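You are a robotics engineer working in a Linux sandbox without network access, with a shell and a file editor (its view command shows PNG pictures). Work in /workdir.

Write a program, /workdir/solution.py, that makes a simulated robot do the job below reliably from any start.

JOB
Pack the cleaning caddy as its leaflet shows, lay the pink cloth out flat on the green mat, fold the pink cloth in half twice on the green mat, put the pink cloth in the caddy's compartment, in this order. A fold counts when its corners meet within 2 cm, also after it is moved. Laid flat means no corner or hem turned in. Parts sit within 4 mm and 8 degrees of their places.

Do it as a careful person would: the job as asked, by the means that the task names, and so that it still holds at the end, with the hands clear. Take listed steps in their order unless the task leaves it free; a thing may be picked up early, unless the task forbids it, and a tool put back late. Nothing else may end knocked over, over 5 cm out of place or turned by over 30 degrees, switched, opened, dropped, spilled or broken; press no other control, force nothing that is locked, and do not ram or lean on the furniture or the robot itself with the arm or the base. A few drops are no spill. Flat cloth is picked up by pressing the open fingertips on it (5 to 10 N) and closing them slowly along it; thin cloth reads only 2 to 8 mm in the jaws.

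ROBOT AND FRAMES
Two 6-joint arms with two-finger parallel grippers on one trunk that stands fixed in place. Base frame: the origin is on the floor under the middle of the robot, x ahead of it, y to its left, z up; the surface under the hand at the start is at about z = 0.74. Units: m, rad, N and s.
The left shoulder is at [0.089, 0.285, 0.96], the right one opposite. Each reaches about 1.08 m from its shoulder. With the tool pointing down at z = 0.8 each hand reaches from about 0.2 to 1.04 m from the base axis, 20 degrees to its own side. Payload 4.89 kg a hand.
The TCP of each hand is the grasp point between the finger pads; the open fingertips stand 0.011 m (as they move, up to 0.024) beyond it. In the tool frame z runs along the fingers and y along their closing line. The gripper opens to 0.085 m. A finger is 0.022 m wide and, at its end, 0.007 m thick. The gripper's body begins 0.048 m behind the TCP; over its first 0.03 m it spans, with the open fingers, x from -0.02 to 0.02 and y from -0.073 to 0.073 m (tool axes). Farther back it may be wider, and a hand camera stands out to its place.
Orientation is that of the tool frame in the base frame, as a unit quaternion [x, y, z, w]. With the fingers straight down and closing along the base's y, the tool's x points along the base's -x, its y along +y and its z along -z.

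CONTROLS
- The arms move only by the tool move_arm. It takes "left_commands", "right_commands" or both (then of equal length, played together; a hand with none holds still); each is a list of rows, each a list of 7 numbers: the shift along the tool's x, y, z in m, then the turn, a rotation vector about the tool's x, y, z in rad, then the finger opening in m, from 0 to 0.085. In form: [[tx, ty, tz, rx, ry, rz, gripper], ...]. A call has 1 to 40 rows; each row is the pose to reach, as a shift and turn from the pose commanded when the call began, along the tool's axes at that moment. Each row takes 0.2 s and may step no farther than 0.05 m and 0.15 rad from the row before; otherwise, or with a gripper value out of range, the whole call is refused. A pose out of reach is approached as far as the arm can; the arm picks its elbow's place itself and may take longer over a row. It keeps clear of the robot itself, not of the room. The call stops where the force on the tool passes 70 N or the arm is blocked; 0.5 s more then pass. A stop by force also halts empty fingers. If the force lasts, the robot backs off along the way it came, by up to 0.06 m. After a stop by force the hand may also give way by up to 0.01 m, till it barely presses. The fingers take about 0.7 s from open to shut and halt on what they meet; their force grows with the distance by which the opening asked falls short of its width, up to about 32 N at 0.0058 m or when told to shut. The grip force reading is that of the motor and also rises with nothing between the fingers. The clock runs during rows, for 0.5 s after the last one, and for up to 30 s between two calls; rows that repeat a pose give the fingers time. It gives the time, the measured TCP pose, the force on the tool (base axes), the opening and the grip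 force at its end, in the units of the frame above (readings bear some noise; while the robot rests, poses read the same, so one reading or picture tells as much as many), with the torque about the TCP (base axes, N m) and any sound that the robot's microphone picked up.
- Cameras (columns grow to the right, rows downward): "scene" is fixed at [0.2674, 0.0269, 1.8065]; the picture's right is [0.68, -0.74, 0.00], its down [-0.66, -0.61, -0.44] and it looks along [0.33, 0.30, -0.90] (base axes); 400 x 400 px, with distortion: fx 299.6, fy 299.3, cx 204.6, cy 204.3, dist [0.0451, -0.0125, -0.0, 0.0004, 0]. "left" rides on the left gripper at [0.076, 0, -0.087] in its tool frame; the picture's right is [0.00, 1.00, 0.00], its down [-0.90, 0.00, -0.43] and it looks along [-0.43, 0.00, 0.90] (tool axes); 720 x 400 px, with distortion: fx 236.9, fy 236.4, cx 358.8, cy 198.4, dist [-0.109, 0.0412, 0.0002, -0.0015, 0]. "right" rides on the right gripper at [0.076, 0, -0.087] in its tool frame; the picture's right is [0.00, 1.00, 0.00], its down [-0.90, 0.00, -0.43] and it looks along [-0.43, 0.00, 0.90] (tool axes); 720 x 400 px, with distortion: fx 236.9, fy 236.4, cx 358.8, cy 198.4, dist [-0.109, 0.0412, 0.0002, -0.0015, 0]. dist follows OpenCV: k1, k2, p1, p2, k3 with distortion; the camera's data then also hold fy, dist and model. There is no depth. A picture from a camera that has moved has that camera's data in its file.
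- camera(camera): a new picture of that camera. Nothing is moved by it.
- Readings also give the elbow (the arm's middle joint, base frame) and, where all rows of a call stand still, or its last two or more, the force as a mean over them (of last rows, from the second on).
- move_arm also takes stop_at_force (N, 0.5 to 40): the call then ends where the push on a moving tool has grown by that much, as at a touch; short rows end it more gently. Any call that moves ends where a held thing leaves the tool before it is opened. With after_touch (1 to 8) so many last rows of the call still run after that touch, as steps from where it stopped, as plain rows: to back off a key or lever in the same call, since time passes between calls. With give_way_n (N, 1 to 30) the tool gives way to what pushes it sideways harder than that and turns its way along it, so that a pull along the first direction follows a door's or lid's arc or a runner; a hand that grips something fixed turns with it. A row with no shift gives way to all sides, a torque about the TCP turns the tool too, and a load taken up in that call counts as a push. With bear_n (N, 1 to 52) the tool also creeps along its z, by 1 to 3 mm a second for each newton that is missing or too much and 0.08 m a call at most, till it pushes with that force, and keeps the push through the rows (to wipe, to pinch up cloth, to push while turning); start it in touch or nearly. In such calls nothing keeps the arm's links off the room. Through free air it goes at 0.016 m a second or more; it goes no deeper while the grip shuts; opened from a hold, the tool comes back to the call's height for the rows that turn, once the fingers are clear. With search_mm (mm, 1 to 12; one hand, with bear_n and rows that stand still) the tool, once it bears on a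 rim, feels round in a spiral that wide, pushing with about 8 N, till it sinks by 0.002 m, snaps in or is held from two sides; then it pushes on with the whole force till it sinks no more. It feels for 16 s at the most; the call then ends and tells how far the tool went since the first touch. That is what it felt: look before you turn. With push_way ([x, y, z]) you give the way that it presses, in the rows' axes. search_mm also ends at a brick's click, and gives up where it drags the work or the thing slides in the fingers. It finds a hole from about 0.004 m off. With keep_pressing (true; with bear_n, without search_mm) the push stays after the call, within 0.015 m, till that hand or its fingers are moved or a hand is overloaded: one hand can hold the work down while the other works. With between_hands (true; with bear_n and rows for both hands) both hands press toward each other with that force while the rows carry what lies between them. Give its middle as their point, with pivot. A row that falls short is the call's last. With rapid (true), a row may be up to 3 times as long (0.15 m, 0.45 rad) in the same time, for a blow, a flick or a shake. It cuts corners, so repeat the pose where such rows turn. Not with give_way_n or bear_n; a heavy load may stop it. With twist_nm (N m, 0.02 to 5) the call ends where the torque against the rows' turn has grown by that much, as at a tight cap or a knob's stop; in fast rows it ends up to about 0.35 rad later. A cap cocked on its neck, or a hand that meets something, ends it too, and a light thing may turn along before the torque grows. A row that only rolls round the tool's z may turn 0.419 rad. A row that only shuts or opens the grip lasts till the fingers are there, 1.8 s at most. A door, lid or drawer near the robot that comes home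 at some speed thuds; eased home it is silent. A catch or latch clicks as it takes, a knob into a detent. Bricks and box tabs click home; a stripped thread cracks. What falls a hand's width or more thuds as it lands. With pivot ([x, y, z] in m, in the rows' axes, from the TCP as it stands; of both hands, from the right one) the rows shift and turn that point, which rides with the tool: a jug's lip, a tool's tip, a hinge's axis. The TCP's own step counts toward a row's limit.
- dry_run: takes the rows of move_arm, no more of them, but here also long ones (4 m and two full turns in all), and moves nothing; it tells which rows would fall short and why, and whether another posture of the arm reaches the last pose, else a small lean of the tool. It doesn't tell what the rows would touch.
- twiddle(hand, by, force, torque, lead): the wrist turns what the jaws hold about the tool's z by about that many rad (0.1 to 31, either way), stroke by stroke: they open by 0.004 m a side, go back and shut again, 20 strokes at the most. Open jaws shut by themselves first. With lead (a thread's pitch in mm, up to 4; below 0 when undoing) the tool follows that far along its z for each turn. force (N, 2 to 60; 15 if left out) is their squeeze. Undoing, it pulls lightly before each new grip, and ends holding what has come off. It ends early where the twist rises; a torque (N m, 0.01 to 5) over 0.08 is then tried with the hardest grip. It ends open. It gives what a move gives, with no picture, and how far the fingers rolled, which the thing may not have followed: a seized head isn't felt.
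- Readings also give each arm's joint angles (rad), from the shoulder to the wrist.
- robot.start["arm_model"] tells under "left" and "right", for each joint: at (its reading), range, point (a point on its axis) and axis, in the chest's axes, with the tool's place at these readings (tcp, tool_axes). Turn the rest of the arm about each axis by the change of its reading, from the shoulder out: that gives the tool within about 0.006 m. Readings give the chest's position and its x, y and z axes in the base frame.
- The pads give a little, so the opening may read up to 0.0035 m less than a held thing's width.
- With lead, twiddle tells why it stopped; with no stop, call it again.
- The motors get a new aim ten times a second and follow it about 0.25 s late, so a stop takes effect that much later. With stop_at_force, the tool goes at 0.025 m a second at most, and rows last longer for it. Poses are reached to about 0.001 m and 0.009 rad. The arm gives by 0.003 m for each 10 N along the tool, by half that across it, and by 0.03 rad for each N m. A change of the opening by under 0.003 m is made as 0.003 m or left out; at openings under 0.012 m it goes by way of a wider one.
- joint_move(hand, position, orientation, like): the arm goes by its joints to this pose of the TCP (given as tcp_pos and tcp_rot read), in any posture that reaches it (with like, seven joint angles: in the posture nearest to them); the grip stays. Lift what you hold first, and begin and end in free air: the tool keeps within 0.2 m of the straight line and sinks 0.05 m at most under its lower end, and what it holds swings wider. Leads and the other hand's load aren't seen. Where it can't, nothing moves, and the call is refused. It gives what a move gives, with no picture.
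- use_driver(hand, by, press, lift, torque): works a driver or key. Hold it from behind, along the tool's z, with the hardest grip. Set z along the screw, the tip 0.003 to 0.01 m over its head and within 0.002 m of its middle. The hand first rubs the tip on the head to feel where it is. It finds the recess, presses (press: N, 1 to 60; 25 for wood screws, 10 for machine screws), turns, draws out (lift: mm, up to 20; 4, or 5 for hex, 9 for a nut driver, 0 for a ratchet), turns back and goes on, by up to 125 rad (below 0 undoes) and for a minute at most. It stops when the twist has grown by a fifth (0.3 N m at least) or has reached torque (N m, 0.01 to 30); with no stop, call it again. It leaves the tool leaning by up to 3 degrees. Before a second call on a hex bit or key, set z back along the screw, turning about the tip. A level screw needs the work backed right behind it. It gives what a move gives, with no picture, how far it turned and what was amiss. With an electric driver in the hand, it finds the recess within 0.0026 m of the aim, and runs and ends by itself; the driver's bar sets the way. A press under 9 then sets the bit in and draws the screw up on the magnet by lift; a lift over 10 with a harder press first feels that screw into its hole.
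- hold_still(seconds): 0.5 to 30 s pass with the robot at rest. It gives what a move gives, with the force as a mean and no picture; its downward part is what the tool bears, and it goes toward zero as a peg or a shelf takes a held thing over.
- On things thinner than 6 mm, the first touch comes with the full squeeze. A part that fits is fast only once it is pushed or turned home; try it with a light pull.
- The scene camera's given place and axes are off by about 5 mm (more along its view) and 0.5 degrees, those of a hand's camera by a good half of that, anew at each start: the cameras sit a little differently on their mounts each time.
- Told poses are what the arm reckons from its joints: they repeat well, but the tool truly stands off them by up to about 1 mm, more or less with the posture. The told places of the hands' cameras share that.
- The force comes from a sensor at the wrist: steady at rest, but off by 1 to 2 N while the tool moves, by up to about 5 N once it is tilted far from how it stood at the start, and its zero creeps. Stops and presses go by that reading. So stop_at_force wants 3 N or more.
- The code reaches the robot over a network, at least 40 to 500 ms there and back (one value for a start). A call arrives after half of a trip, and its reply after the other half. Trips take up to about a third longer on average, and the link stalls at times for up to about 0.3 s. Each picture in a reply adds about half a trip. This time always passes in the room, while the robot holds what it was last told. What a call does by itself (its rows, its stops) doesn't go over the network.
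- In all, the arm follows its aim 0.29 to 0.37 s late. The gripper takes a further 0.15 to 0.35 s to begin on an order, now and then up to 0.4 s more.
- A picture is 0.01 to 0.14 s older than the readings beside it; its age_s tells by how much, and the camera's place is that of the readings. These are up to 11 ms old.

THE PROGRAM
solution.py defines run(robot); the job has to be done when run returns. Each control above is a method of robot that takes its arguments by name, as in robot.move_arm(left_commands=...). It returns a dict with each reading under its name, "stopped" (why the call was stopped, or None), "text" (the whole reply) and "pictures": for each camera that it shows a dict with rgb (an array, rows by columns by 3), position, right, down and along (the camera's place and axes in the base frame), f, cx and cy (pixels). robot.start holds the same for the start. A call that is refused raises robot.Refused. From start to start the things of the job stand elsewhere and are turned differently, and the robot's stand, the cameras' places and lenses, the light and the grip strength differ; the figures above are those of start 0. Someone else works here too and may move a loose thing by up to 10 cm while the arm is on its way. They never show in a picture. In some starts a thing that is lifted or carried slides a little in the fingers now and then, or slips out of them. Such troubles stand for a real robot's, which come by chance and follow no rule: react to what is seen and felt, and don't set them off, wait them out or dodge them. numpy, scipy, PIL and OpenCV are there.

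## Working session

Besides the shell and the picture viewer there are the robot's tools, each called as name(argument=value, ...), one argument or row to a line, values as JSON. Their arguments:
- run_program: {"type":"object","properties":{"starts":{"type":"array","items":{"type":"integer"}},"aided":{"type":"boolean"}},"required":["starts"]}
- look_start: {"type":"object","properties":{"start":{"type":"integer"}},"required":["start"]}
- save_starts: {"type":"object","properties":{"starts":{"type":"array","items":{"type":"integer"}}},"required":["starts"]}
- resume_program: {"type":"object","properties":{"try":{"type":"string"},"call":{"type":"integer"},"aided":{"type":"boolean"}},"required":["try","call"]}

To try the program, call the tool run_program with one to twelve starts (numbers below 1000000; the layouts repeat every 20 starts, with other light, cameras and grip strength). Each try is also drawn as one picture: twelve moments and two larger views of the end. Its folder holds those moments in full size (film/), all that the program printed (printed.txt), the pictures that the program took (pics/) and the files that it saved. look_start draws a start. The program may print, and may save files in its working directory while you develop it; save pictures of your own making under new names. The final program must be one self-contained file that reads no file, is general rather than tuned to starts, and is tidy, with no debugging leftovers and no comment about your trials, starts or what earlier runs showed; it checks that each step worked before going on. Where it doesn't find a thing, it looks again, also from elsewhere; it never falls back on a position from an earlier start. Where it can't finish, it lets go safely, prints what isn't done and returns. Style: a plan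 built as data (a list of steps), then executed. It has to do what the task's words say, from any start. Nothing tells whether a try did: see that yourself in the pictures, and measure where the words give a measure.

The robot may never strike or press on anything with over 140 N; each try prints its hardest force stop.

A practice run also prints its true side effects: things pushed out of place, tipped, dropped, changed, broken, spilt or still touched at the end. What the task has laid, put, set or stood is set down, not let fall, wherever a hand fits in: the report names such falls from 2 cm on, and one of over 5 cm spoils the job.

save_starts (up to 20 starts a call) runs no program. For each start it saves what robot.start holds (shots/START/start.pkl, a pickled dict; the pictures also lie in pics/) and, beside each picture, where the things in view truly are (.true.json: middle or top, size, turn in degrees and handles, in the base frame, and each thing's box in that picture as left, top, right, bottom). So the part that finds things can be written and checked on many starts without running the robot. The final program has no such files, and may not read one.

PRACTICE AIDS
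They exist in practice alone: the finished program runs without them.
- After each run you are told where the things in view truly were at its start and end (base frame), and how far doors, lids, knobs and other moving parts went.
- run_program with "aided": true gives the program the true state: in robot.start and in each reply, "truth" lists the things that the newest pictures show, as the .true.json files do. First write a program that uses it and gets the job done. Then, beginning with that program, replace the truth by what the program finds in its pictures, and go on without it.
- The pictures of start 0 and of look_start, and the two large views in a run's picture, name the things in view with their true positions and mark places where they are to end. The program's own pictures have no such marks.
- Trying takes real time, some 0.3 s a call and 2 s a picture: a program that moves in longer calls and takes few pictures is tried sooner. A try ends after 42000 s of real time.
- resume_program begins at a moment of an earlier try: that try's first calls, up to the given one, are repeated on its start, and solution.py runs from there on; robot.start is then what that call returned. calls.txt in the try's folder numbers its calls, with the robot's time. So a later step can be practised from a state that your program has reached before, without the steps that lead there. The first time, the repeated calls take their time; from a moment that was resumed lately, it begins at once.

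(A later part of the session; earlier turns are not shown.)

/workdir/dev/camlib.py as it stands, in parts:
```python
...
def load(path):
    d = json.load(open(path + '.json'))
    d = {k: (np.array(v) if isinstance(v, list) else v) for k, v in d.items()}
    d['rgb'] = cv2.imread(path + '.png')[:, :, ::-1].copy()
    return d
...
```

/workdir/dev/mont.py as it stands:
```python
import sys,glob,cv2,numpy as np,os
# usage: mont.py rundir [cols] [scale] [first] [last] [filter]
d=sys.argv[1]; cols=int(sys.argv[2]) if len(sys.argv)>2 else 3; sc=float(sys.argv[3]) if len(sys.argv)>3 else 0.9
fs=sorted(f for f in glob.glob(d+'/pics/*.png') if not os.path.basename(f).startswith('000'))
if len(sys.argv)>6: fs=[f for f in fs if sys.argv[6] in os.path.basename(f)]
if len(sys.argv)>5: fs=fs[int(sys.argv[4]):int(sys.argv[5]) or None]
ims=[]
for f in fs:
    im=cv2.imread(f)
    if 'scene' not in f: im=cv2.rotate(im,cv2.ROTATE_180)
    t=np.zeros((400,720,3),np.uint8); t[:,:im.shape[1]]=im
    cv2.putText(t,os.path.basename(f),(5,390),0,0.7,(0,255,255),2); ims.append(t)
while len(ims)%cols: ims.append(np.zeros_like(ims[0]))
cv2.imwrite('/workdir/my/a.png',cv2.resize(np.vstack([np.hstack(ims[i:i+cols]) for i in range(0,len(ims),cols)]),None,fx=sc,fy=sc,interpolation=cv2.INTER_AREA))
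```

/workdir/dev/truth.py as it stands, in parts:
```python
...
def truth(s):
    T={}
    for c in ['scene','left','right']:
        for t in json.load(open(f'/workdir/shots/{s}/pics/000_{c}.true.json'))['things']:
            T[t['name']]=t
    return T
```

View /workdir/my/a.png

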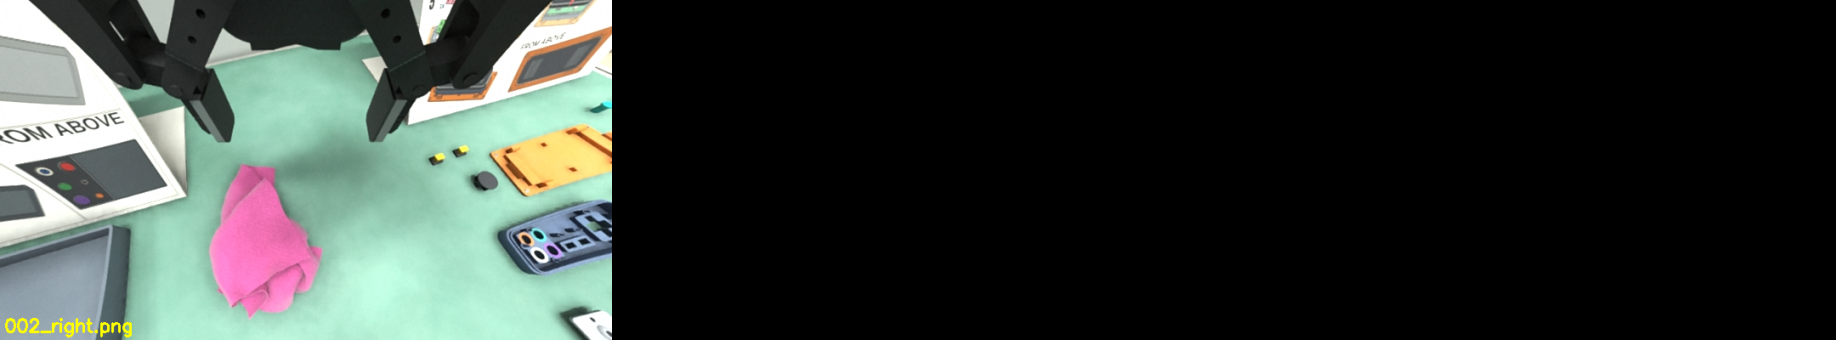

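run_program(
  starts=[19],
  aided=true,
)

```text
start 19: the program ran to its end; ended at 40 s after 23 calls; force stops 0; side effects: none; picture: runs/006_start19/film.png
truly, at the start (base frame, m): alcohol bottle middle [0.504, 0.42, 0.789], turned -70.0 degrees; contact cleaner can middle [0.488, 0.181, 0.792], turned -43.0 degrees; swab tube middle [0.46, 0.535, 0.785], turned 162.0 degrees; flux pen middle [0.483, 0.339, 0.799], turned -90.0 degrees; grease pot middle [0.463, 0.277, 0.765], turned -107.0 degrees; solder tube middle [0.44, 0.449, 0.783], turned -91.0 degrees; pink cloth middle [0.655, -0.044, 0.758], its own corners [[0.617, -0.074, 0.741], [0.6, 0.005, 0.75], [0.568, -0.04, 0.752], [0.794, -0.105, 0.753]], 25% lying open; green mat top [0.748, -0.062, 0.74], turned 90.0 degrees; caddy's compartment top [0.66, 0.323, 0.745], turned 90.0 degrees; direction contact pad middle [0.473, -0.3, 0.75], turned -90.0 degrees; cleaning caddy middle [0.66, 0.385, 0.755], turned -90.0 degrees; menu key middle [0.723, -0.265, 0.747], turned -90.0 degrees; direction key middle [0.663, -0.315, 0.747], turned -90.0 degrees; front shell middle [0.563, -0.365, 0.752], turned -90.0 degrees; menu key middle [0.723, -0.315, 0.747], turned -90.0 degrees; button contact pad middle [0.473, -0.375, 0.75], turned -90.0 degrees
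truly, at the end (base frame, m): alcohol bottle middle [0.504, 0.42, 0.789], turned -70.0 degrees; contact cleaner can middle [0.488, 0.181, 0.792], turned -43.0 degrees; swab tube middle [0.46, 0.535, 0.785], turned 162.0 degrees; flux pen middle [0.483, 0.339, 0.799], turned -90.0 degrees; grease pot middle [0.463, 0.277, 0.765], turned -107.0 degrees; solder tube middle [0.44, 0.449, 0.783], turned -91.0 degrees; pink cloth middle [0.551, -0.029, 0.75], its own corners [[0.644, -0.061, 0.742], [0.664, -0.009, 0.741], [0.616, -0.007, 0.757], [0.41, -0.056, 0.78]], 34% lying open; green mat top [0.748, -0.062, 0.74], turned 90.0 degrees; caddy's compartment top [0.66, 0.323, 0.745], turned 90.0 degrees; menu key middle [0.723, -0.265, 0.747], turned -90.0 degrees; cleaning caddy middle [0.66, 0.385, 0.755], turned -90.0 degrees; direction key middle [0.663, -0.315, 0.747], turned -90.0 degrees; leaflet middle [0.886, 0.23, 0.873], turned -91.0 degrees; menu key middle [0.723, -0.315, 0.747], turned -90.0 degrees; direction contact pad middle [0.473, -0.3, 0.75], turned -90.0 degrees; front shell middle [0.563, -0.365, 0.752], turned -90.0 degrees
till r [ 0.7756 -0.0971  0.7639] F[-1.0, -1.0, 7.0] w0.0019  real 24.8
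   CLOTH {'centre': [0.657, -0.044, 0.757], 'top_z': 0.79, 'own_corners': [[0.617, -0.074, 0.741], [0.6, 0.005, 0.75], [0.568, -0.04, 0.753], [0.795, -0.106, 0.752]], 'lies_open': 0.24}
t=13.7 r [ 0.7748 -0.0972  0.8473] F[-0.5, -0.3, 0.1] w0.0019  real 16.9
   CLOTH {'centre': [0.666, -0.047, 0.768], 'top_z': 0.85, 'own_corners': [[0.614, -0.073, 0.741], [0.605, 0.007, 0.752], [0.574, -0.031, 0.759], [0.795, -0.106, 0.836]], 'lies_open': 0.25}
t=17.4 r [ 0.6678 -0.0476  1.1243] F[0.1, 0.2, -0.6] w0.0019 l [0.5916 0.2786 1.0778] F[0.6, -0.7, -0.1] w0.0851 stopped in row 14 (left hand): the arm was blocked; the commanded pose is now the measured real 37.1
   CLOTH {'centre': [0.643, -0.039, 0.94], 'top_z': 1.127, 'own_corners': [[0.648, -0.102, 0.866], [0.623, -0.009, 0.756], [0.685, -0.044, 0.885], [0.689, -0.05, 1.112]], 'lies_open': 0.15}
   CLOTH {'centre': [0.649, -0.043, 0.939], 'top_z': 1.126, 'own_corners': [[0.666, -0.11, 0.867], [0.635, -0.013, 0.751], [0.685, -0.045, 0.885], [0.689, -0.05, 1.112]], 'lies_open': 0.14}
t=20.9 r [ 0.6299 -0.0295  1.2187] F[-0.2, -0.7, -0.7] w0.0019  real 42.5
   CLOTH {'centre': [0.617, -0.05, 1.032], 'top_z': 1.221, 'own_corners': [[0.675, -0.069, 0.959], [0.576, -0.059, 0.845], [0.624, -0.017, 0.977], [0.638, -0.01, 1.207]], 'lies_open': 0.14}
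t=26.0 r [ 0.6297 -0.0299  1.2203] F[-0.5, 0.0, 0.3] w0.0019  real 67.5
   CLOTH {'centre': [0.621, -0.007, 1.033], 'top_z': 1.223, 'own_corners': [[0.568, -0.05, 0.962], [0.639, 0.037, 0.847], [0.646, -0.036, 0.979], [0.637, -0.048, 1.209]], 'lies_open': 0.15}
t=29.2 r [ 0.7547 -0.0311  1.1653] F[0.1, -0.1, 0.2] w0.0019  real 41.3
t=34.5 r [ 0.4301 -0.0302  0.7748] F[0.9, 0.1, 0.3] w0.0019  real 65.1
   CLOTH {'centre': [0.552, -0.031, 0.751], 'top_z': 0.782, 'own_corners': [[0.648, -0.061, 0.741], [0.664, -0.009, 0.741], [0.618, -0.008, 0.758], [0.45, -0.03, 0.764]], 'lies_open': 0.33}
t=36.3 still r [ 0.4303 -0.0297  0.7749] F[0.3, -0.2, 0.2] w0.0397  real 18.3
t=39.0 r [ 0.6286 -0.03    1.0004] F[-0.2, -1.8, 1.3] w0.0851  real 15.4
   CLOTH {'centre': [0.551, -0.029, 0.75], 'top_z': 0.78, 'own_corners': [[0.644, -0.061, 0.742], [0.664, -0.009, 0.741], [0.616, -0.007, 0.757], [0.41, -0.056, 0.78]], 'lies_open': 0.34}
   CLOTH {'centre': [0.551, -0.029, 0.75], 'top_z': 0.78, 'own_corners': [[0.644, -0.061, 0.742], [0.664, -0.009, 0.741], [0.616, -0.007, 0.757], [0.41, -0.056, 0.78]], 'lies_open': 0.34}
```

```bash
cd /workdir; d=$(ls -d runs/* | tail -1); cat $d/printed.txt | head -0; python3 dev/mont.py $d 3 0.85
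```

```text
(no output)
```

View /workdir/my/a.png

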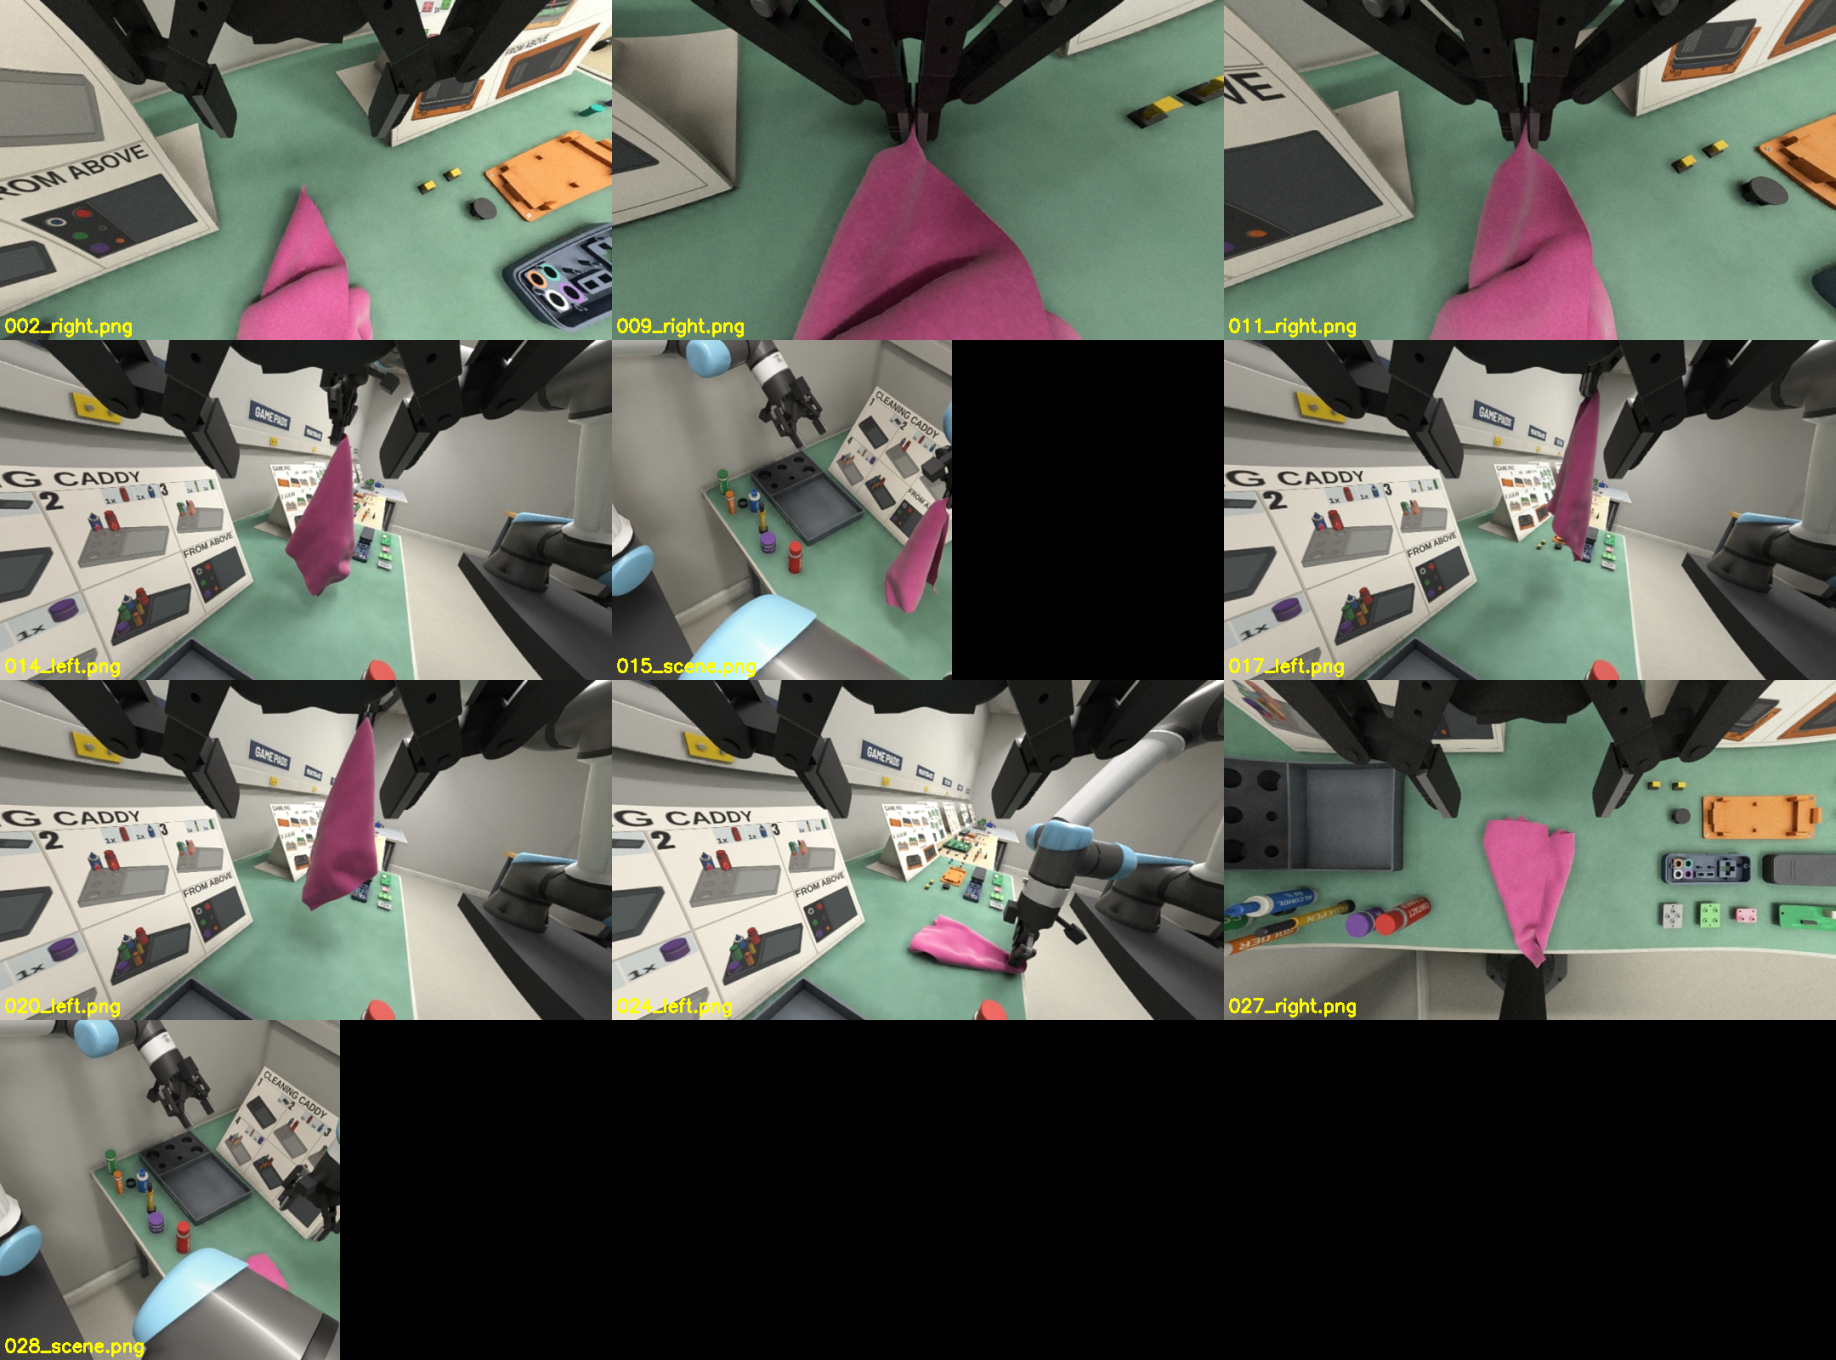

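```bash
cd /workdir; which gcc g++ cc clang; pip list 2>/dev/null | head -30
cat > dev/a_core.py <<'EOF'
import cv2
import numpy as np
from scipy import ndimage
from scipy.optimize import least_squares
from scipy.spatial.transform import Rotation as Rot

MAT_Z = 0.74
OPEN = 0.085
HANDS = ('left', 'right')
SIDE = {'left': 1.0, 'right': -1.0}
OTHER = {'left': 'right', 'right': 'left'}
UP = np.array([0.0, 0.0, 1.0])


class Trouble(Exception):
    """A step did not work out."""


# ---------------------------------------------------------------- geometry

def unit(v):
    v = np.asarray(v, float)
    return v / max(np.linalg.norm(v), 1e-9)


def heading(angle):
    return np.array([np.cos(angle), np.sin(angle)])


def angle_of(v):
    return float(np.arctan2(v[1], v[0]))


def wrap(angle):
    return (angle + np.pi) % (2 * np.pi) - np.pi


def cross2(a, b):
    return a[..., 0] * b[..., 1] - a[..., 1] * b[..., 0]


def at(xy, z):
    return np.array([xy[0], xy[1], z])


def down(yaw=0.0, pitch=0.0):
    """Fingers down, the camera on the side opposite to `yaw`; `pitch` swings the fingers toward `yaw`."""
    return Rot.from_euler('z', yaw) * Rot.from_euler('y', -pitch) * Rot.from_quat([0, 1, 0, 0])


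def tip_reach(opening):
    """How far the fingertips stand beyond the TCP."""
    return float(np.interp(opening, [0.0, 0.02, 0.04, 0.06, OPEN], [0.0243, 0.024, 0.0225, 0.019, 0.011]))


# ---------------------------------------------------------------- pictures

class Picture:
    """A camera picture with its projection."""

    def __init__(self, data):
        self.rgb = np.asarray(data['rgb'])
        self.position = np.array(data['position'], float)
        self.axes = Rot.from_matrix(np.array([data['right'], data['down'], data['along']], float).T).as_matrix()
        self.focal = np.array([data['f'], data.get('fy', data['f'])], float)
        self.centre = np.array([data['cx'], data['cy']], float)
        self.dist = np.array(data.get('dist', np.zeros(5)), float)

    def project(self, points):
        """Pixels of base-frame points; points outside the lens's field land far off the picture."""
        q = (np.asarray(points, float) - self.position) @ self.axes
        depth = np.maximum(q[..., 2], 1e-6)
        x, y = np.clip(q[..., 0] / depth, -4, 4), np.clip(q[..., 1] / depth, -4, 4)
        k1, k2, p1, p2, k3 = self.dist
        r2 = x * x + y * y
        gain = np.maximum(1 + r2 * (k1 + r2 * (k2 + r2 * k3)), 0.5)
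        return np.stack([x * gain + 2 * p1 * x * y + p2 * (r2 + 2 * x * x),
                         y * gain + p1 * (r2 + 2 * y * y) + 2 * p2 * x * y], -1) * self.focal + self.centre

    def rays(self, pixels):
        lens = np.array([[self.focal[0], 0, self.centre[0]], [0, self.focal[1], self.centre[1]], [0, 0, 1]])
        flat = cv2.undistortPointsIter(np.asarray(pixels, float).reshape(-1, 1, 2), lens, self.dist, None, None,
                                       (cv2.TERM_CRITERIA_COUNT, 30, 0)).reshape(-1, 2)
        return np.c_[flat, np.ones(len(flat))] @ self.axes.T

    def on_level(self, pixels, z):
        """Where the pixels' rays meet the level plane at height z."""
        rays = self.rays(pixels)
        return (self.position + rays * (z - self.position[2]) / np.minimum(rays[:, 2:], -1e-3))[:, :2]

    def sample(self, layer, points, outside=0.0):
        """Values of a picture layer at base-frame points."""
        pixels = self.project(points).astype(np.float32)
        shape = pixels.shape[:-1]
        pixels = pixels.reshape(shape[0], -1, 2)
        values = cv2.remap(layer, pixels[..., 0], pixels[..., 1], cv2.INTER_LINEAR, borderValue=(outside,) * 3)
        return values.reshape(shape + layer.shape[2:])


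class Grid:
    """A level raster of the bench: rows run along x, columns along y."""

    def __init__(self, middle, half, cell):
        self.cell = cell
        self.low = np.asarray(middle, float)[:2] - half
        counts = np.ceil(2 * np.broadcast_to(half, 2) / cell).astype(int) + 1
        self.xy = self.low + cell * np.stack(np.meshgrid(*map(np.arange, counts), indexing='ij'), -1)

    def points(self, z):
        return np.dstack([self.xy, np.full(self.xy.shape[:2], z)])

    def outline(self, mask):
        """The outline of the mask's largest patch, counter-clockwise, in metres."""
        contours, _ = cv2.findContours(mask.astype(np.uint8), cv2.RETR_EXTERNAL, cv2.CHAIN_APPROX_NONE)
        line = self.low + self.cell * max(contours, key=cv2.contourArea)[:, 0, ::-1]
        return line if cross2(line, np.roll(line, -1, 0)).sum() > 0 else line[::-1]

    def value(self, layer, xy):
        index = np.moveaxis((np.asarray(xy) - self.low) / self.cell, -1, 0)
        return ndimage.map_coordinates(np.asarray(layer, np.float32), index.reshape(2, -1), order=1).reshape(index.shape[1:])


# ---------------------------------------------------------------- arms

class Arm:
    """Kinematics of one arm, for many poses at once."""

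    def __init__(self, model, chest, chest_axes):
        to_base = np.array(chest_axes, float).T
        self.moving = [i for i, axis in enumerate(model['axis']) if np.any(axis)]
        self.zero = np.array(model['at'])[self.moving]
        self.limits = np.array(model['range'])[self.moving]
        self.points = np.array(model['point'])[self.moving] @ to_base.T + chest
        self.axes = np.array([unit(model['axis'][i]) for i in self.moving]) @ to_base.T
        self.tcp = to_base @ model['tcp'] + chest
        self.tool = Rot.from_matrix(to_base @ np.array(model['tool_axes']).T).as_matrix()

    def forward(self, angles):
        """Joint points, joint axes, TCP and tool axes for each row of joint angles."""
        turn, shift = np.tile(np.eye(3), (len(angles), 1, 1)), np.zeros((len(angles), 3))
        points, axes = [], []
        for point, axis, change in zip(self.points, self.axes, (angles - self.zero).T):
            points.append(turn @ point + shift)
            axes.append(turn @ axis)
            turn = turn @ Rot.from_rotvec(change[:, None] * axis).as_matrix()
            shift = points[-1] - turn @ point
        return np.stack(points, 1), np.stack(axes, 1), turn @ self.tcp + shift, turn @ self.tool

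    def solve(self, positions, turns):
        """Joint angles for TCP poses in the working posture, and whether each is reached with room to spare."""
        positions = np.atleast_2d(positions)
        turns = np.broadcast_to(turns.as_matrix(), (len(positions), 3, 3))
        angles = np.tile(self.zero, (len(positions), 1))
        for _ in range(30):
            points, axes, tcp, tool = self.forward(angles)
            miss = np.c_[positions - tcp, 0.3 * Rot.from_matrix(turns @ tool.transpose(0, 2, 1)).as_rotvec()]
            lever = np.dstack([np.cross(axes, tcp[:, None] - points), 0.3 * axes])
            step = np.linalg.solve(lever @ lever.transpose(0, 2, 1) + 1e-4 * np.eye(6), lever @ miss[..., None])[..., 0]
            angles = angles + step / np.maximum(1, np.abs(step).max(1, keepdims=True) / 0.35)
        angles[:, 5] = wrap(angles[:, 5])
        spare = np.array([0.1, 0.1, 0.25, 0.1, 0.1, 0.12])
        inside = ((angles > self.limits[:, 0] + spare) & (angles < self.limits[:, 1] - spare)).all(1)
        return angles, inside & (np.linalg.norm(miss, axis=1) < 5e-4) & (np.sin(angles[:, 4]) > 0.3)

    def reaches(self, position, turn):
        return bool(self.solve(position, turn)[1].all())

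    def link_balls(self, angles):
        """Balls (centres, radii) that cover the elbow, the forearm and the wrist."""
        points = self.forward(angles)[0]
        spans = [(2, 3, (0, 0.25, 0.5, 0.75), 0.055), (3, 4, (-0.16, 0.2, 0.6, 1.0), 0.046), (4, 5, (0.5, 1.0), 0.046)]
        centres = [points[:, a] + t * (points[:, b] - points[:, a]) for a, b, shares, _ in spans for t in shares]
        return np.stack(centres, 1), np.array([radius for _, _, shares, radius in spans for _ in shares])


def hand_balls(opening):
    """Balls (tool-frame centres, radii) that cover the gripper and its camera."""
    half, tip = opening / 2, tip_reach(opening)
    balls = [(0, 0, z, 0.04) for z in (-0.11, -0.14, -0.17, -0.2, -0.24)]
    balls += [(0, 0, -0.07, 0.026), (0.081, 0, -0.097, 0.019), (0.055, 0, -0.11, 0.01)]
    balls += [(-0.043, 0, z, 0.019) for z in (-0.092, -0.112)]
    for s in (-1, 1):
        elbow = np.array([half + 0.019, tip - 0.051])
        shoulder = np.array([np.interp(opening, [0, 0.04, OPEN], [0.055, 0.063, 0.061]), tip - 0.097])
        balls += [(x, s * (half + 0.0055), tip - z, 0.007) for x in (-0.006, 0.006) for z in (0.007, 0.018, 0.03)]
        balls += [(x, s * y, z, 0.011) for x in (-0.006, 0.006) for y, z in np.linspace(elbow, shoulder, 4)]
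        balls += [(0, s * 0.022, -0.075, 0.023), (0, s * (half / 2 + 0.012), tip - 0.06, 0.018)]
    balls = np.array(balls)
    return balls[:, :3], balls[:, 3]


class Rig:
    """The robot, moved by base-frame poses."""

    def __init__(self, robot):
        self.robot = robot
        self.reading = robot.start
        self.grip = {hand: OPEN for hand in HANDS}
        chest = np.array(self.reading['chest position'], float)
        self.arms = {hand: Arm(self.reading['arm_model'][hand], chest, self.reading['chest axes']) for hand in HANDS}
        self.mount = {hand: (Rot.identity(), np.zeros(3)) for hand in HANDS}

    def position(self, hand):
        return np.array(self.reading[hand + '_tcp_pos'], float)

    def turn(self, hand):
        return Rot.from_quat(self.reading[hand + '_tcp_rot'])

    def width(self, hand):
        return self.reading[hand + '_grip_width']

    def force(self, hand):
        return np.array(self.reading[hand + '_contact_force'], float)

    def look(self, camera):
        picture = Picture(self.robot.camera(camera=camera)['pictures'][camera])
        if camera in self.mount:
            remount(picture, *self.mount[camera])
        return picture

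    def send(self, rows, **options):
        """Plays tool-frame rows ({hand: rows}) and tells why they stopped, if they did."""
        commands = {hand + '_commands': np.asarray(rows[hand], float).tolist() for hand in rows}
        self.reading = self.robot.move_arm(**commands, **options)
        for hand in rows:
            self.grip[hand] = float(rows[hand][-1][6])
        return self.reading['stopped']

    def follow(self, ways, step=0.045, spin=0.14, rest=0, **options):
        """Leads the hands together through their way points ({hand: [(position, turn, opening), ...]}).

        A turn or opening of None stays as it is. Returns the reason of a stop, or None.
        """
        poses = {hand: [(self.position(hand), self.turn(hand), self.grip[hand])] for hand in ways}
        for stage in zip(*ways.values()):
            legs = {}
            for hand, (position, turn, opening) in zip(ways, stage):
                p, r, g = poses[hand][-1]
                swing = np.zeros(3) if turn is None else (r.inv() * turn).as_rotvec()
                legs[hand] = (p, r, np.asarray(position, float) - p, swing, g if opening is None else opening)
            count = int(np.ceil(max(max(np.linalg.norm(leg[2]) / step, np.linalg.norm(leg[3]) / spin, 1)
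                                    for leg in legs.values())))
            for hand, (p, r, shift, swing, opening) in legs.items():
                poses[hand] += [(p + t * shift, r * Rot.from_rotvec(t * swing), opening)
                                for t in np.arange(1, count + 1) / count]
        poses = {hand: way + way[-1:] * rest for hand, way in poses.items()}
        total = len(next(iter(poses.values())))
        for first in range(1, total, 40):
            rows = {}
            for hand, way in poses.items():
                origin, back = way[first - 1][0], way[first - 1][1].inv()
                rows[hand] = [[*back.apply(p - origin), *(back * r).as_rotvec(), g] for p, r, g in way[first:first + 40]]
            stopped = self.send(rows, **options)
            if stopped:
                return stopped
        return None

    def go(self, hand, position, turn=None, opening=None, **options):
        return self.follow({hand: [(position, turn, opening)]}, **options)

    def fingers(self, hands, openings, **options):
        """Works the fingers through these openings, one a row, while the tools stand."""
        return self.send({hand: [[0, 0, 0, 0, 0, 0, opening] for opening in openings] for hand in hands}, **options)


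def remount(picture, turn, shift):
    """Corrects a picture's pose by a small turn and shift in the camera's own axes."""
    picture.position = picture.position + picture.axes @ shift
    picture.axes = picture.axes @ turn.as_matrix()

EOF
cat > dev/t3.py <<'EOF'
import pickle,time
exec(open('dev/a_core.py').read())
class R: start=pickle.load(open('shots/0/start.pkl','rb'))
rig=Rig(R)
L,Rr=rig.arms['left'],rig.arms['right']
t=time.time()
print(L.solve([0.62,0.45,1.02],down(np.pi/2,1.0)),'exp [0.072, 0.323, 0.0, 1.787, 2.0, 2.567, 1.705]')
print(L.solve([0.55,0.3,1.0],down(np.pi/2,0)),'exp [-0.028, 0.052, 0.0, 1.888, 1.936, 1.573, 1.546]')
print(Rr.solve([0.55,0.0,1.02],down(np.pi/2,1.4)),'exp [0.096, 0.478, 0.0, 2.063, 3.035, 0.195, -1.07]')
print(time.time()-t)
for y in [-2.5,-1.5,0,1.5,2.5,3.1]:
    print(y,L.solve([0.7,0.1,0.77],down(y))[0].round(2),Rr.solve([0.7,-0.05,0.77],down(y))[0].round(2))
for h,a in rig.arms.items():
  for z in (0.765,0.9,1.05,1.15):
    xs=np.arange(0.3,1.1,0.01)
    print(h,z,[(round(y,2),round(float(xs[ok].max()),2)) for y in (-0.2,-0.1,0,0.1,0.2,0.3) for ok in [a.solve(np.c_[xs,xs*0+y,xs*0+z],down())[1]] if ok.any()])
q,ok=L.solve([0.5916,0.2786,1.0778],down(-np.pi/2*14/20,1.1*14/20)); c,r=L.link_balls(q); print(ok,(c[0,:,1]+r).round(3))
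EOF
python3 dev/t3.py
```

```text
(array([[0.07017142, 0.32347345, 1.78741089, 2.00191029, 2.56696684,
        1.70005374]]), array([ True])) exp [0.072, 0.323, 0.0, 1.787, 2.0, 2.567, 1.705]
(array([[-0.02846125,  0.049822  ,  1.89333637,  1.94297644,  1.57079584,
         1.54232324]]), array([ True])) exp [-0.028, 0.052, 0.0, 1.888, 1.936, 1.573, 1.546]
(array([[ 0.09547024,  0.48167332,  2.0622762 ,  3.04910485,  0.19537964,
        -1.05752633]]), array([False])) exp [0.096, 0.478, 0.0, 2.063, 3.035, 0.195, -1.07]
0.03191375732421875
-2.5 [[ 0.28  0.78  1.48  2.26  1.57 -2.22]] [[0.34 0.83 1.39 2.21 1.57 2.84]]
-1.5 [[ 0.28  0.78  1.48  2.26  1.57 -1.22]] [[0.34 0.83 1.39 2.21 1.57 1.84]]
0 [[0.28 0.78 1.48 2.26 1.57 0.28]] [[0.34 0.83 1.39 2.21 1.57 0.34]]
1.5 [[0.28 0.78 1.48 2.26 1.57 1.78]] [[ 0.34  0.83  1.39  2.21  1.57 -1.16]]
2.5 [[0.28 0.78 1.48 2.26 1.57 2.78]] [[ 0.34  0.83  1.39  2.21  1.57 -2.16]]
3.1 [[ 0.28  0.78  1.48  2.26  1.57 -2.91]] [[ 0.34  0.83  1.39  2.21  1.57 -2.76]]
left 0.765 [(-0.2, 0.73), (-0.1, 0.81), (0, 0.87), (0.1, 0.91), (0.2, 0.95), (0.3, 0.96)]
left 0.9 [(-0.2, 0.7), (-0.1, 0.79), (0, 0.85), (0.1, 0.89), (0.2, 0.93), (0.3, 0.95)]
left 1.05 [(-0.2, 0.63), (-0.1, 0.73), (0, 0.79), (0.1, 0.84), (0.2, 0.87), (0.3, 0.89)]
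left 1.15 [(-0.2, 0.55), (-0.1, 0.66), (0, 0.73), (0.1, 0.78), (0.2, 0.82), (0.3, 0.84)]
right 0.765 [(-0.2, 0.95), (-0.1, 0.91), (0, 0.87), (0.1, 0.81), (0.2, 0.73), (0.3, 0.62)]
right 0.9 [(-0.2, 0.93), (-0.1, 0.89), (0, 0.85), (0.1, 0.79), (0.2, 0.7), (0.3, 0.59)]
right 1.05 [(-0.2, 0.87), (-0.1, 0.84), (0, 0.79), (0.1, 0.73), (0.2, 0.63), (0.3, 0.5)]
right 1.15 [(-0.2, 0.82), (-0.1, 0.78), (0, 0.73), (0.1, 0.66), (0.2, 0.55), (0.3, 0.39)]
[ True] [0.46  0.488 0.517 0.545 0.584 0.54  0.492 0.444 0.428 0.413]which: no gcc in (/usr/local/sbin:/usr/local/bin:/usr/sbin:/usr/bin:/sbin:/bin)
which: no g++ in (/usr/local/sbin:/usr/local/bin:/usr/sbin:/usr/bin:/sbin:/bin)
which: no cc in (/usr/local/sbin:/usr/local/bin:/usr/sbin:/usr/bin:/sbin:/bin)
which: no clang in (/usr/local/sbin:/usr/local/bin:/usr/sbin:/usr/bin:/sbin:/bin)
```

```bash
cd /workdir; cat > dev/z_debug.py <<'EOF'

# ---------------------------------------------------------------- debugging aids
import time, pickle
class Spy:
    def __init__(s, robot):
        s._r = robot; s.start = robot.start; s.Refused = robot.Refused; s.truth = {t['name']: t for t in robot.start.get('truth') or []}; s.n = 0; s.clock = 0
    def __getattr__(s, name):
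        f = getattr(s._r, name)
        def call(**kw):
            t = time.time(); r = f(**kw); s.n += 1
            for x in r.get('truth') or []: s.truth[x['name']] = x
            if 'clock' in r:
                s.clock = r['clock']
                hs = [h for h in HANDS if h + '_commands' in kw or kw.get('hand') == h] or HANDS
                print('#%d t=%.1f' % (s.n, r['clock']), *['%s%s F%s w%.4f' % (h[0], r[h + '_tcp_pos'], r[h + '_contact_force'], r[h + '_grip_width']) for h in hs],
                      *['%s=%s' % (k, v) for k, v in kw.items() if 'commands' not in k and k != 'push_way'], ('STOP ' + r['stopped'][:150]) if r['stopped'] else '', *[l for l in r['text'].split('\n') if 'sound' in l or 'heard' in l or 'felt' in l], '(%.0fs)' % (time.time() - t))
            elif name == 'camera':
                c = [x for x in r.get('truth') or [] if x['name'] == 'pink cloth']
                print('#%d pic %s' % (s.n, kw['camera']), *(['cloth', c[0]['own_corners'], 'open', c[0]['lies_open'], 'top', c[0]['top_z']] if c and SHOW_CLOTH[0] else []))
            return r
        return call
SHOW_CLOTH = [True]
SHOT = [0]
def snap(rig, picture, middle, marks=(), text=''):
    g = Grid(middle, 0.25, 0.001)
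    im = picture.sample(picture.rgb, g.points(MAT_Z + 0.002))[:, :, ::-1].copy()
    px = lambda p: tuple(int(round(v)) for v in ((np.asarray(p)[:2] - g.low) / g.cell)[::-1])
    c = getattr(rig.robot, 'truth', {}).get('pink cloth')
    for i, p in enumerate(c['own_corners'] if c else []):
        q = picture.on_level(picture.project(p), MAT_Z)[0]
        cv2.circle(im, px(q), 4, [(255, 0, 0), (0, 255, 255), (255, 255, 0), (0, 0, 0)][i], 1)
    for p in marks: cv2.drawMarker(im, px(p), (255, 255, 255), cv2.MARKER_CROSS, 9)
    im = im[::-1, ::-1].copy()
    cv2.putText(im, '%d %s' % (getattr(rig.robot, 'n', 0), text), (4, 18), 0, 0.55, (0, 255, 255), 2)
    SHOT[0] += 1
    cv2.imwrite('snap_%02d.jpg' % SHOT[0], im)
EOF
cat > dev/snaps.py <<'EOF'
import sys,glob,cv2,numpy as np
# usage: snaps.py size maxcols dir...
size=int(sys.argv[1]); mc=int(sys.argv[2]); rows=[]
for d in sys.argv[3:]:
    ims=[cv2.resize(cv2.imread(f),(size,size),interpolation=cv2.INTER_AREA) for f in sorted(glob.glob(d+'/**/snap_*.jpg',recursive=True))]
    for im in ims: cv2.putText(im,d.split('/')[-1],(4,size-6),0,0.45,(255,255,255),1)
    rows+=[ims[i:i+mc] for i in range(0,len(ims),mc)]
n=max(map(len,rows))
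cv2.imwrite('/workdir/my/a.png',np.vstack([np.hstack(r+[np.zeros((size,size,3),np.uint8)]*(n-len(r))) for r in rows]))
EOF
cat > dev/e2.py <<'EOF'
def pinkness(rgb):
    r, g, b = np.moveaxis(cv2.GaussianBlur(rgb, (0, 0), 0.7).astype(np.float32), -1, 0)
    return np.minimum((r - g) / (r + g + b + 25), np.minimum(3 * (b - g) / (r + g + b + 25) + 0.03, (r - b) / (r + g + b + 25) + 0.06))

def see_cloth(rig, hand, middle):
    picture = rig.look(hand)
    grid = Grid(middle, 0.35, 0.001)
    mask = picture.sample(pinkness(picture.rgb), grid.points(MAT_Z + 0.002)) > 0.06
    return picture, grid.outline(ndimage.binary_opening(mask, iterations=1))

def bend_at(line, index, span=0.035):
    d = np.linalg.norm(line - line[index], axis=1); n = len(line)
    order = (index + np.arange(n)) % n
    ahead = order[np.argmax(d[order] > span)]; behind = order[::-1][np.argmax(d[order[::-1]] > span)]
    a, b = unit(line[ahead] - line[index]), unit(line[behind] - line[index])
    return np.arccos(np.clip(a @ b, -1, 1)), -unit(a + b)

def leaned(rig, hand, position, turn):
    out = unit(at(position[:2] - rig.arms[hand].points[0, :2], 0))
    leans = Rot.from_rotvec(np.arange(0, 1.2, 0.08)[:, None] * np.cross(out, UP)) * turn
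    ok = rig.arms[hand].solve(np.tile(position + 0.01 * out, (len(leans), 1)), leans)[1]
    if not ok.any(): raise Trouble('out of reach %s' % position)
    return leans[int(np.argmax(ok))]

def carry(rig, ways, **kw):
    stop = rig.follow({h: [(p, leaned(rig, h, p, down(yaw)), None) for p, yaw in w] for h, w in ways.items()}, **kw)
    if stop: raise Trouble(stop)

def pinch(rig, hand, xy, yaw, opening=0.036, force=7):
    for pitch in np.arange(0, 0.6, 0.08):
        if rig.arms[hand].reaches(at(xy + 0.01 * unit(xy - rig.arms[hand].points[0, :2]), MAT_Z + 0.03), down(yaw, pitch)): break
    else: raise Trouble('pinch out of reach')
    R = down(yaw, pitch); z = R.apply(UP)
    low = at(xy, MAT_Z + 0.012 + 0.011 * np.sin(pitch)) - z * tip_reach(opening)
    rig.follow({hand: [(low - 0.09 * z, R, opening), (low - 0.02 * z, R, opening), (low, R, opening)]})
    rig.fingers([hand], [opening] * 5 + [0.028, 0.02, 0.012, 0, 0], bear_n=force, push_way=R.inv().apply(-UP).tolist())

def run(robot):
    robot = Spy(robot); rig = Rig(robot)
    o = np.array(robot.truth["caddy's compartment"]['top'][:2]) - [0.71, 0.373]
    mid = o + [0.64, 0.03]
    carry(rig, {'right': [(at(o + [0.5, -0.25], 1.05), 0)]})
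    carry(rig, {'left': [(at(o + [0.73, 0.08], 1.06), 0)]})
    pic, line = see_cloth(rig, 'left', mid + [0.1, 0])
    centre = line.mean(0); i = int(np.argmax(np.linalg.norm(line - centre, axis=1)))
    ang, out = bend_at(line, i); p = line[i] - 0.02 * out
    snap(rig, pic, mid + [0.1, 0], [line[i], p], 'pile %.0f' % np.degrees(ang))
    h = min(HANDS, key=lambda k: np.linalg.norm(p - rig.arms[k].points[0, :2])); f = OTHER[h]; s = SIDE[h]
    rest = lambda k: at(o + [0.5, 0.03 + SIDE[k] * 0.27], 1.03)
    if h == 'right': carry(rig, {'left': [(rest('left'), 0)]})
    pinch(rig, h, p, angle_of(out))
    x = o[0] + 0.60; y0 = mid[1] - s * 0.17
    if h == 'left': carry(rig, {'right': [(at(o + [0.45, -0.42], 1.1), 0)]})
    else: carry(rig, {'left': [(at(o + [0.36, 0.42], 1.15), 0)]})
    carry(rig, {h: [(at(p, 0.86), angle_of(out)), (at(o + [0.72, 0.0], 1.12), s * 0.6), (at([x, y0], 1.15), s * 1.5), (at([x, y0], 1.15), s * 1.5), (at([x, y0 + s * 0.04], 1.10), s * 1.5), (at([x, y0 + s * 0.13], 1.06), s * 1.5), (at([x, y0 + s * 0.42], 0.81), s * 1.5)]}, step=0.035)
    carry(rig, {f: [(at([x - 0.03, mid[1] - s * 0.06], 1.05), 0)]})
    pic, line = see_cloth(rig, f, mid)
    A = rig.position(h)[:2]
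    d = np.linalg.norm(line - A, axis=1); C = line[np.argmax(d)]
    side = np.abs(cross2(unit(C - A), line - A)) * (d > 0.23)
    i = int(np.argmax(side + 0.15 * d)); Q = line[i]; out = unit(Q - A); q = Q - 0.015 * out - 0.008 * np.sign(cross2(C - A, Q - A)) * np.array([-out[1], out[0]])
    snap(rig, pic, mid, [C, Q, q], 'kite %.3f' % d.max())
    pinch(rig, f, q, angle_of(out))
    span = np.linalg.norm(rig.position(h) - rig.position(f)) - 0.005
    both = lambda x, z, yaw, span=span, y=mid[1]: {k: [(at([x, y + SIDE[k] * span / 2], z), SIDE[k] * yaw)] for k in HANDS}
    def seq(*ws): return {k: sum((w[k] for w in ws), []) for k in HANDS}
    first = {k: [(rig.position(k) + [0, 0, 0.1], angle_of(out) if k == f else s * 1.5)] for k in HANDS}
    carry(rig, seq(first, both(o[0] + 0.68, 1.03, 1.4), both(o[0] + 0.80, 1.04, 1.4)), step=0.035, rest=2)
    rig.look('scene')
    carry(rig, seq(both(o[0] + 0.77, 1.0, 1.4), both(o[0] + 0.69, 0.96, 1.4), both(o[0] + 0.49, 0.785, 1.4)), step=0.035)
    Q = rig.position(f)[:2]; A = rig.position(h)[:2]
    rig.fingers([f], [0.04])
    rig.follow({f: [(rig.position(f) + [0, 0, 0.08], None, OPEN)]})
    carry(rig, {f: [(at([o[0] + 0.64, mid[1] - s * 0.08], 1.05), 0)]})
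    pic, line = see_cloth(rig, f, mid)
    d = np.linalg.norm(line - A, axis=1)
    i = int(np.argmax(np.abs(cross2(unit(Q - A), line - A)) - 0.3 * np.maximum(d - 0.27, 0)))
    ang, out = bend_at(line, i); p = line[i] - 0.02 * out
    snap(rig, pic, mid, [line[i], p], 'chord %.3f %.0f' % (d[i], np.degrees(ang)))
    pinch(rig, f, p, angle_of(out))
    first = {k: [(rig.position(k) + [0, 0, 0.08], angle_of(out) if k == f else s * 1.4)] for k in HANDS}
    span = 0.24
    carry(rig, seq(first, both(o[0] + 0.56, 1.0, 0.9, 0.22), both(o[0] + 0.46, 1.05, 0.8, span)), step=0.035, rest=2)
    rig.look('scene')
    carry(rig, seq(both(o[0] + 0.46, 1.02, 0.8, span), both(o[0] + 0.53, 0.98, 0.8, span), both(o[0] + 0.76, 0.772, 0.8, span)), step=0.03)
    rig.fingers(HANDS, [0.04])
    rig.follow({k: [(rig.position(k) + [0, 0, 0.08], None, OPEN)] for k in HANDS})
    carry(rig, {'right': [(rest('right'), 0)], 'left': [(at(mid + [-0.02, 0.02], 1.08), 0)]})
    pic, line = see_cloth(rig, 'left', mid)
    snap(rig, pic, mid, [], 'flat')
EOF
cat dev/a_core.py dev/z_debug.py dev/e2.py > solution.py
```

```text
(no output)
```

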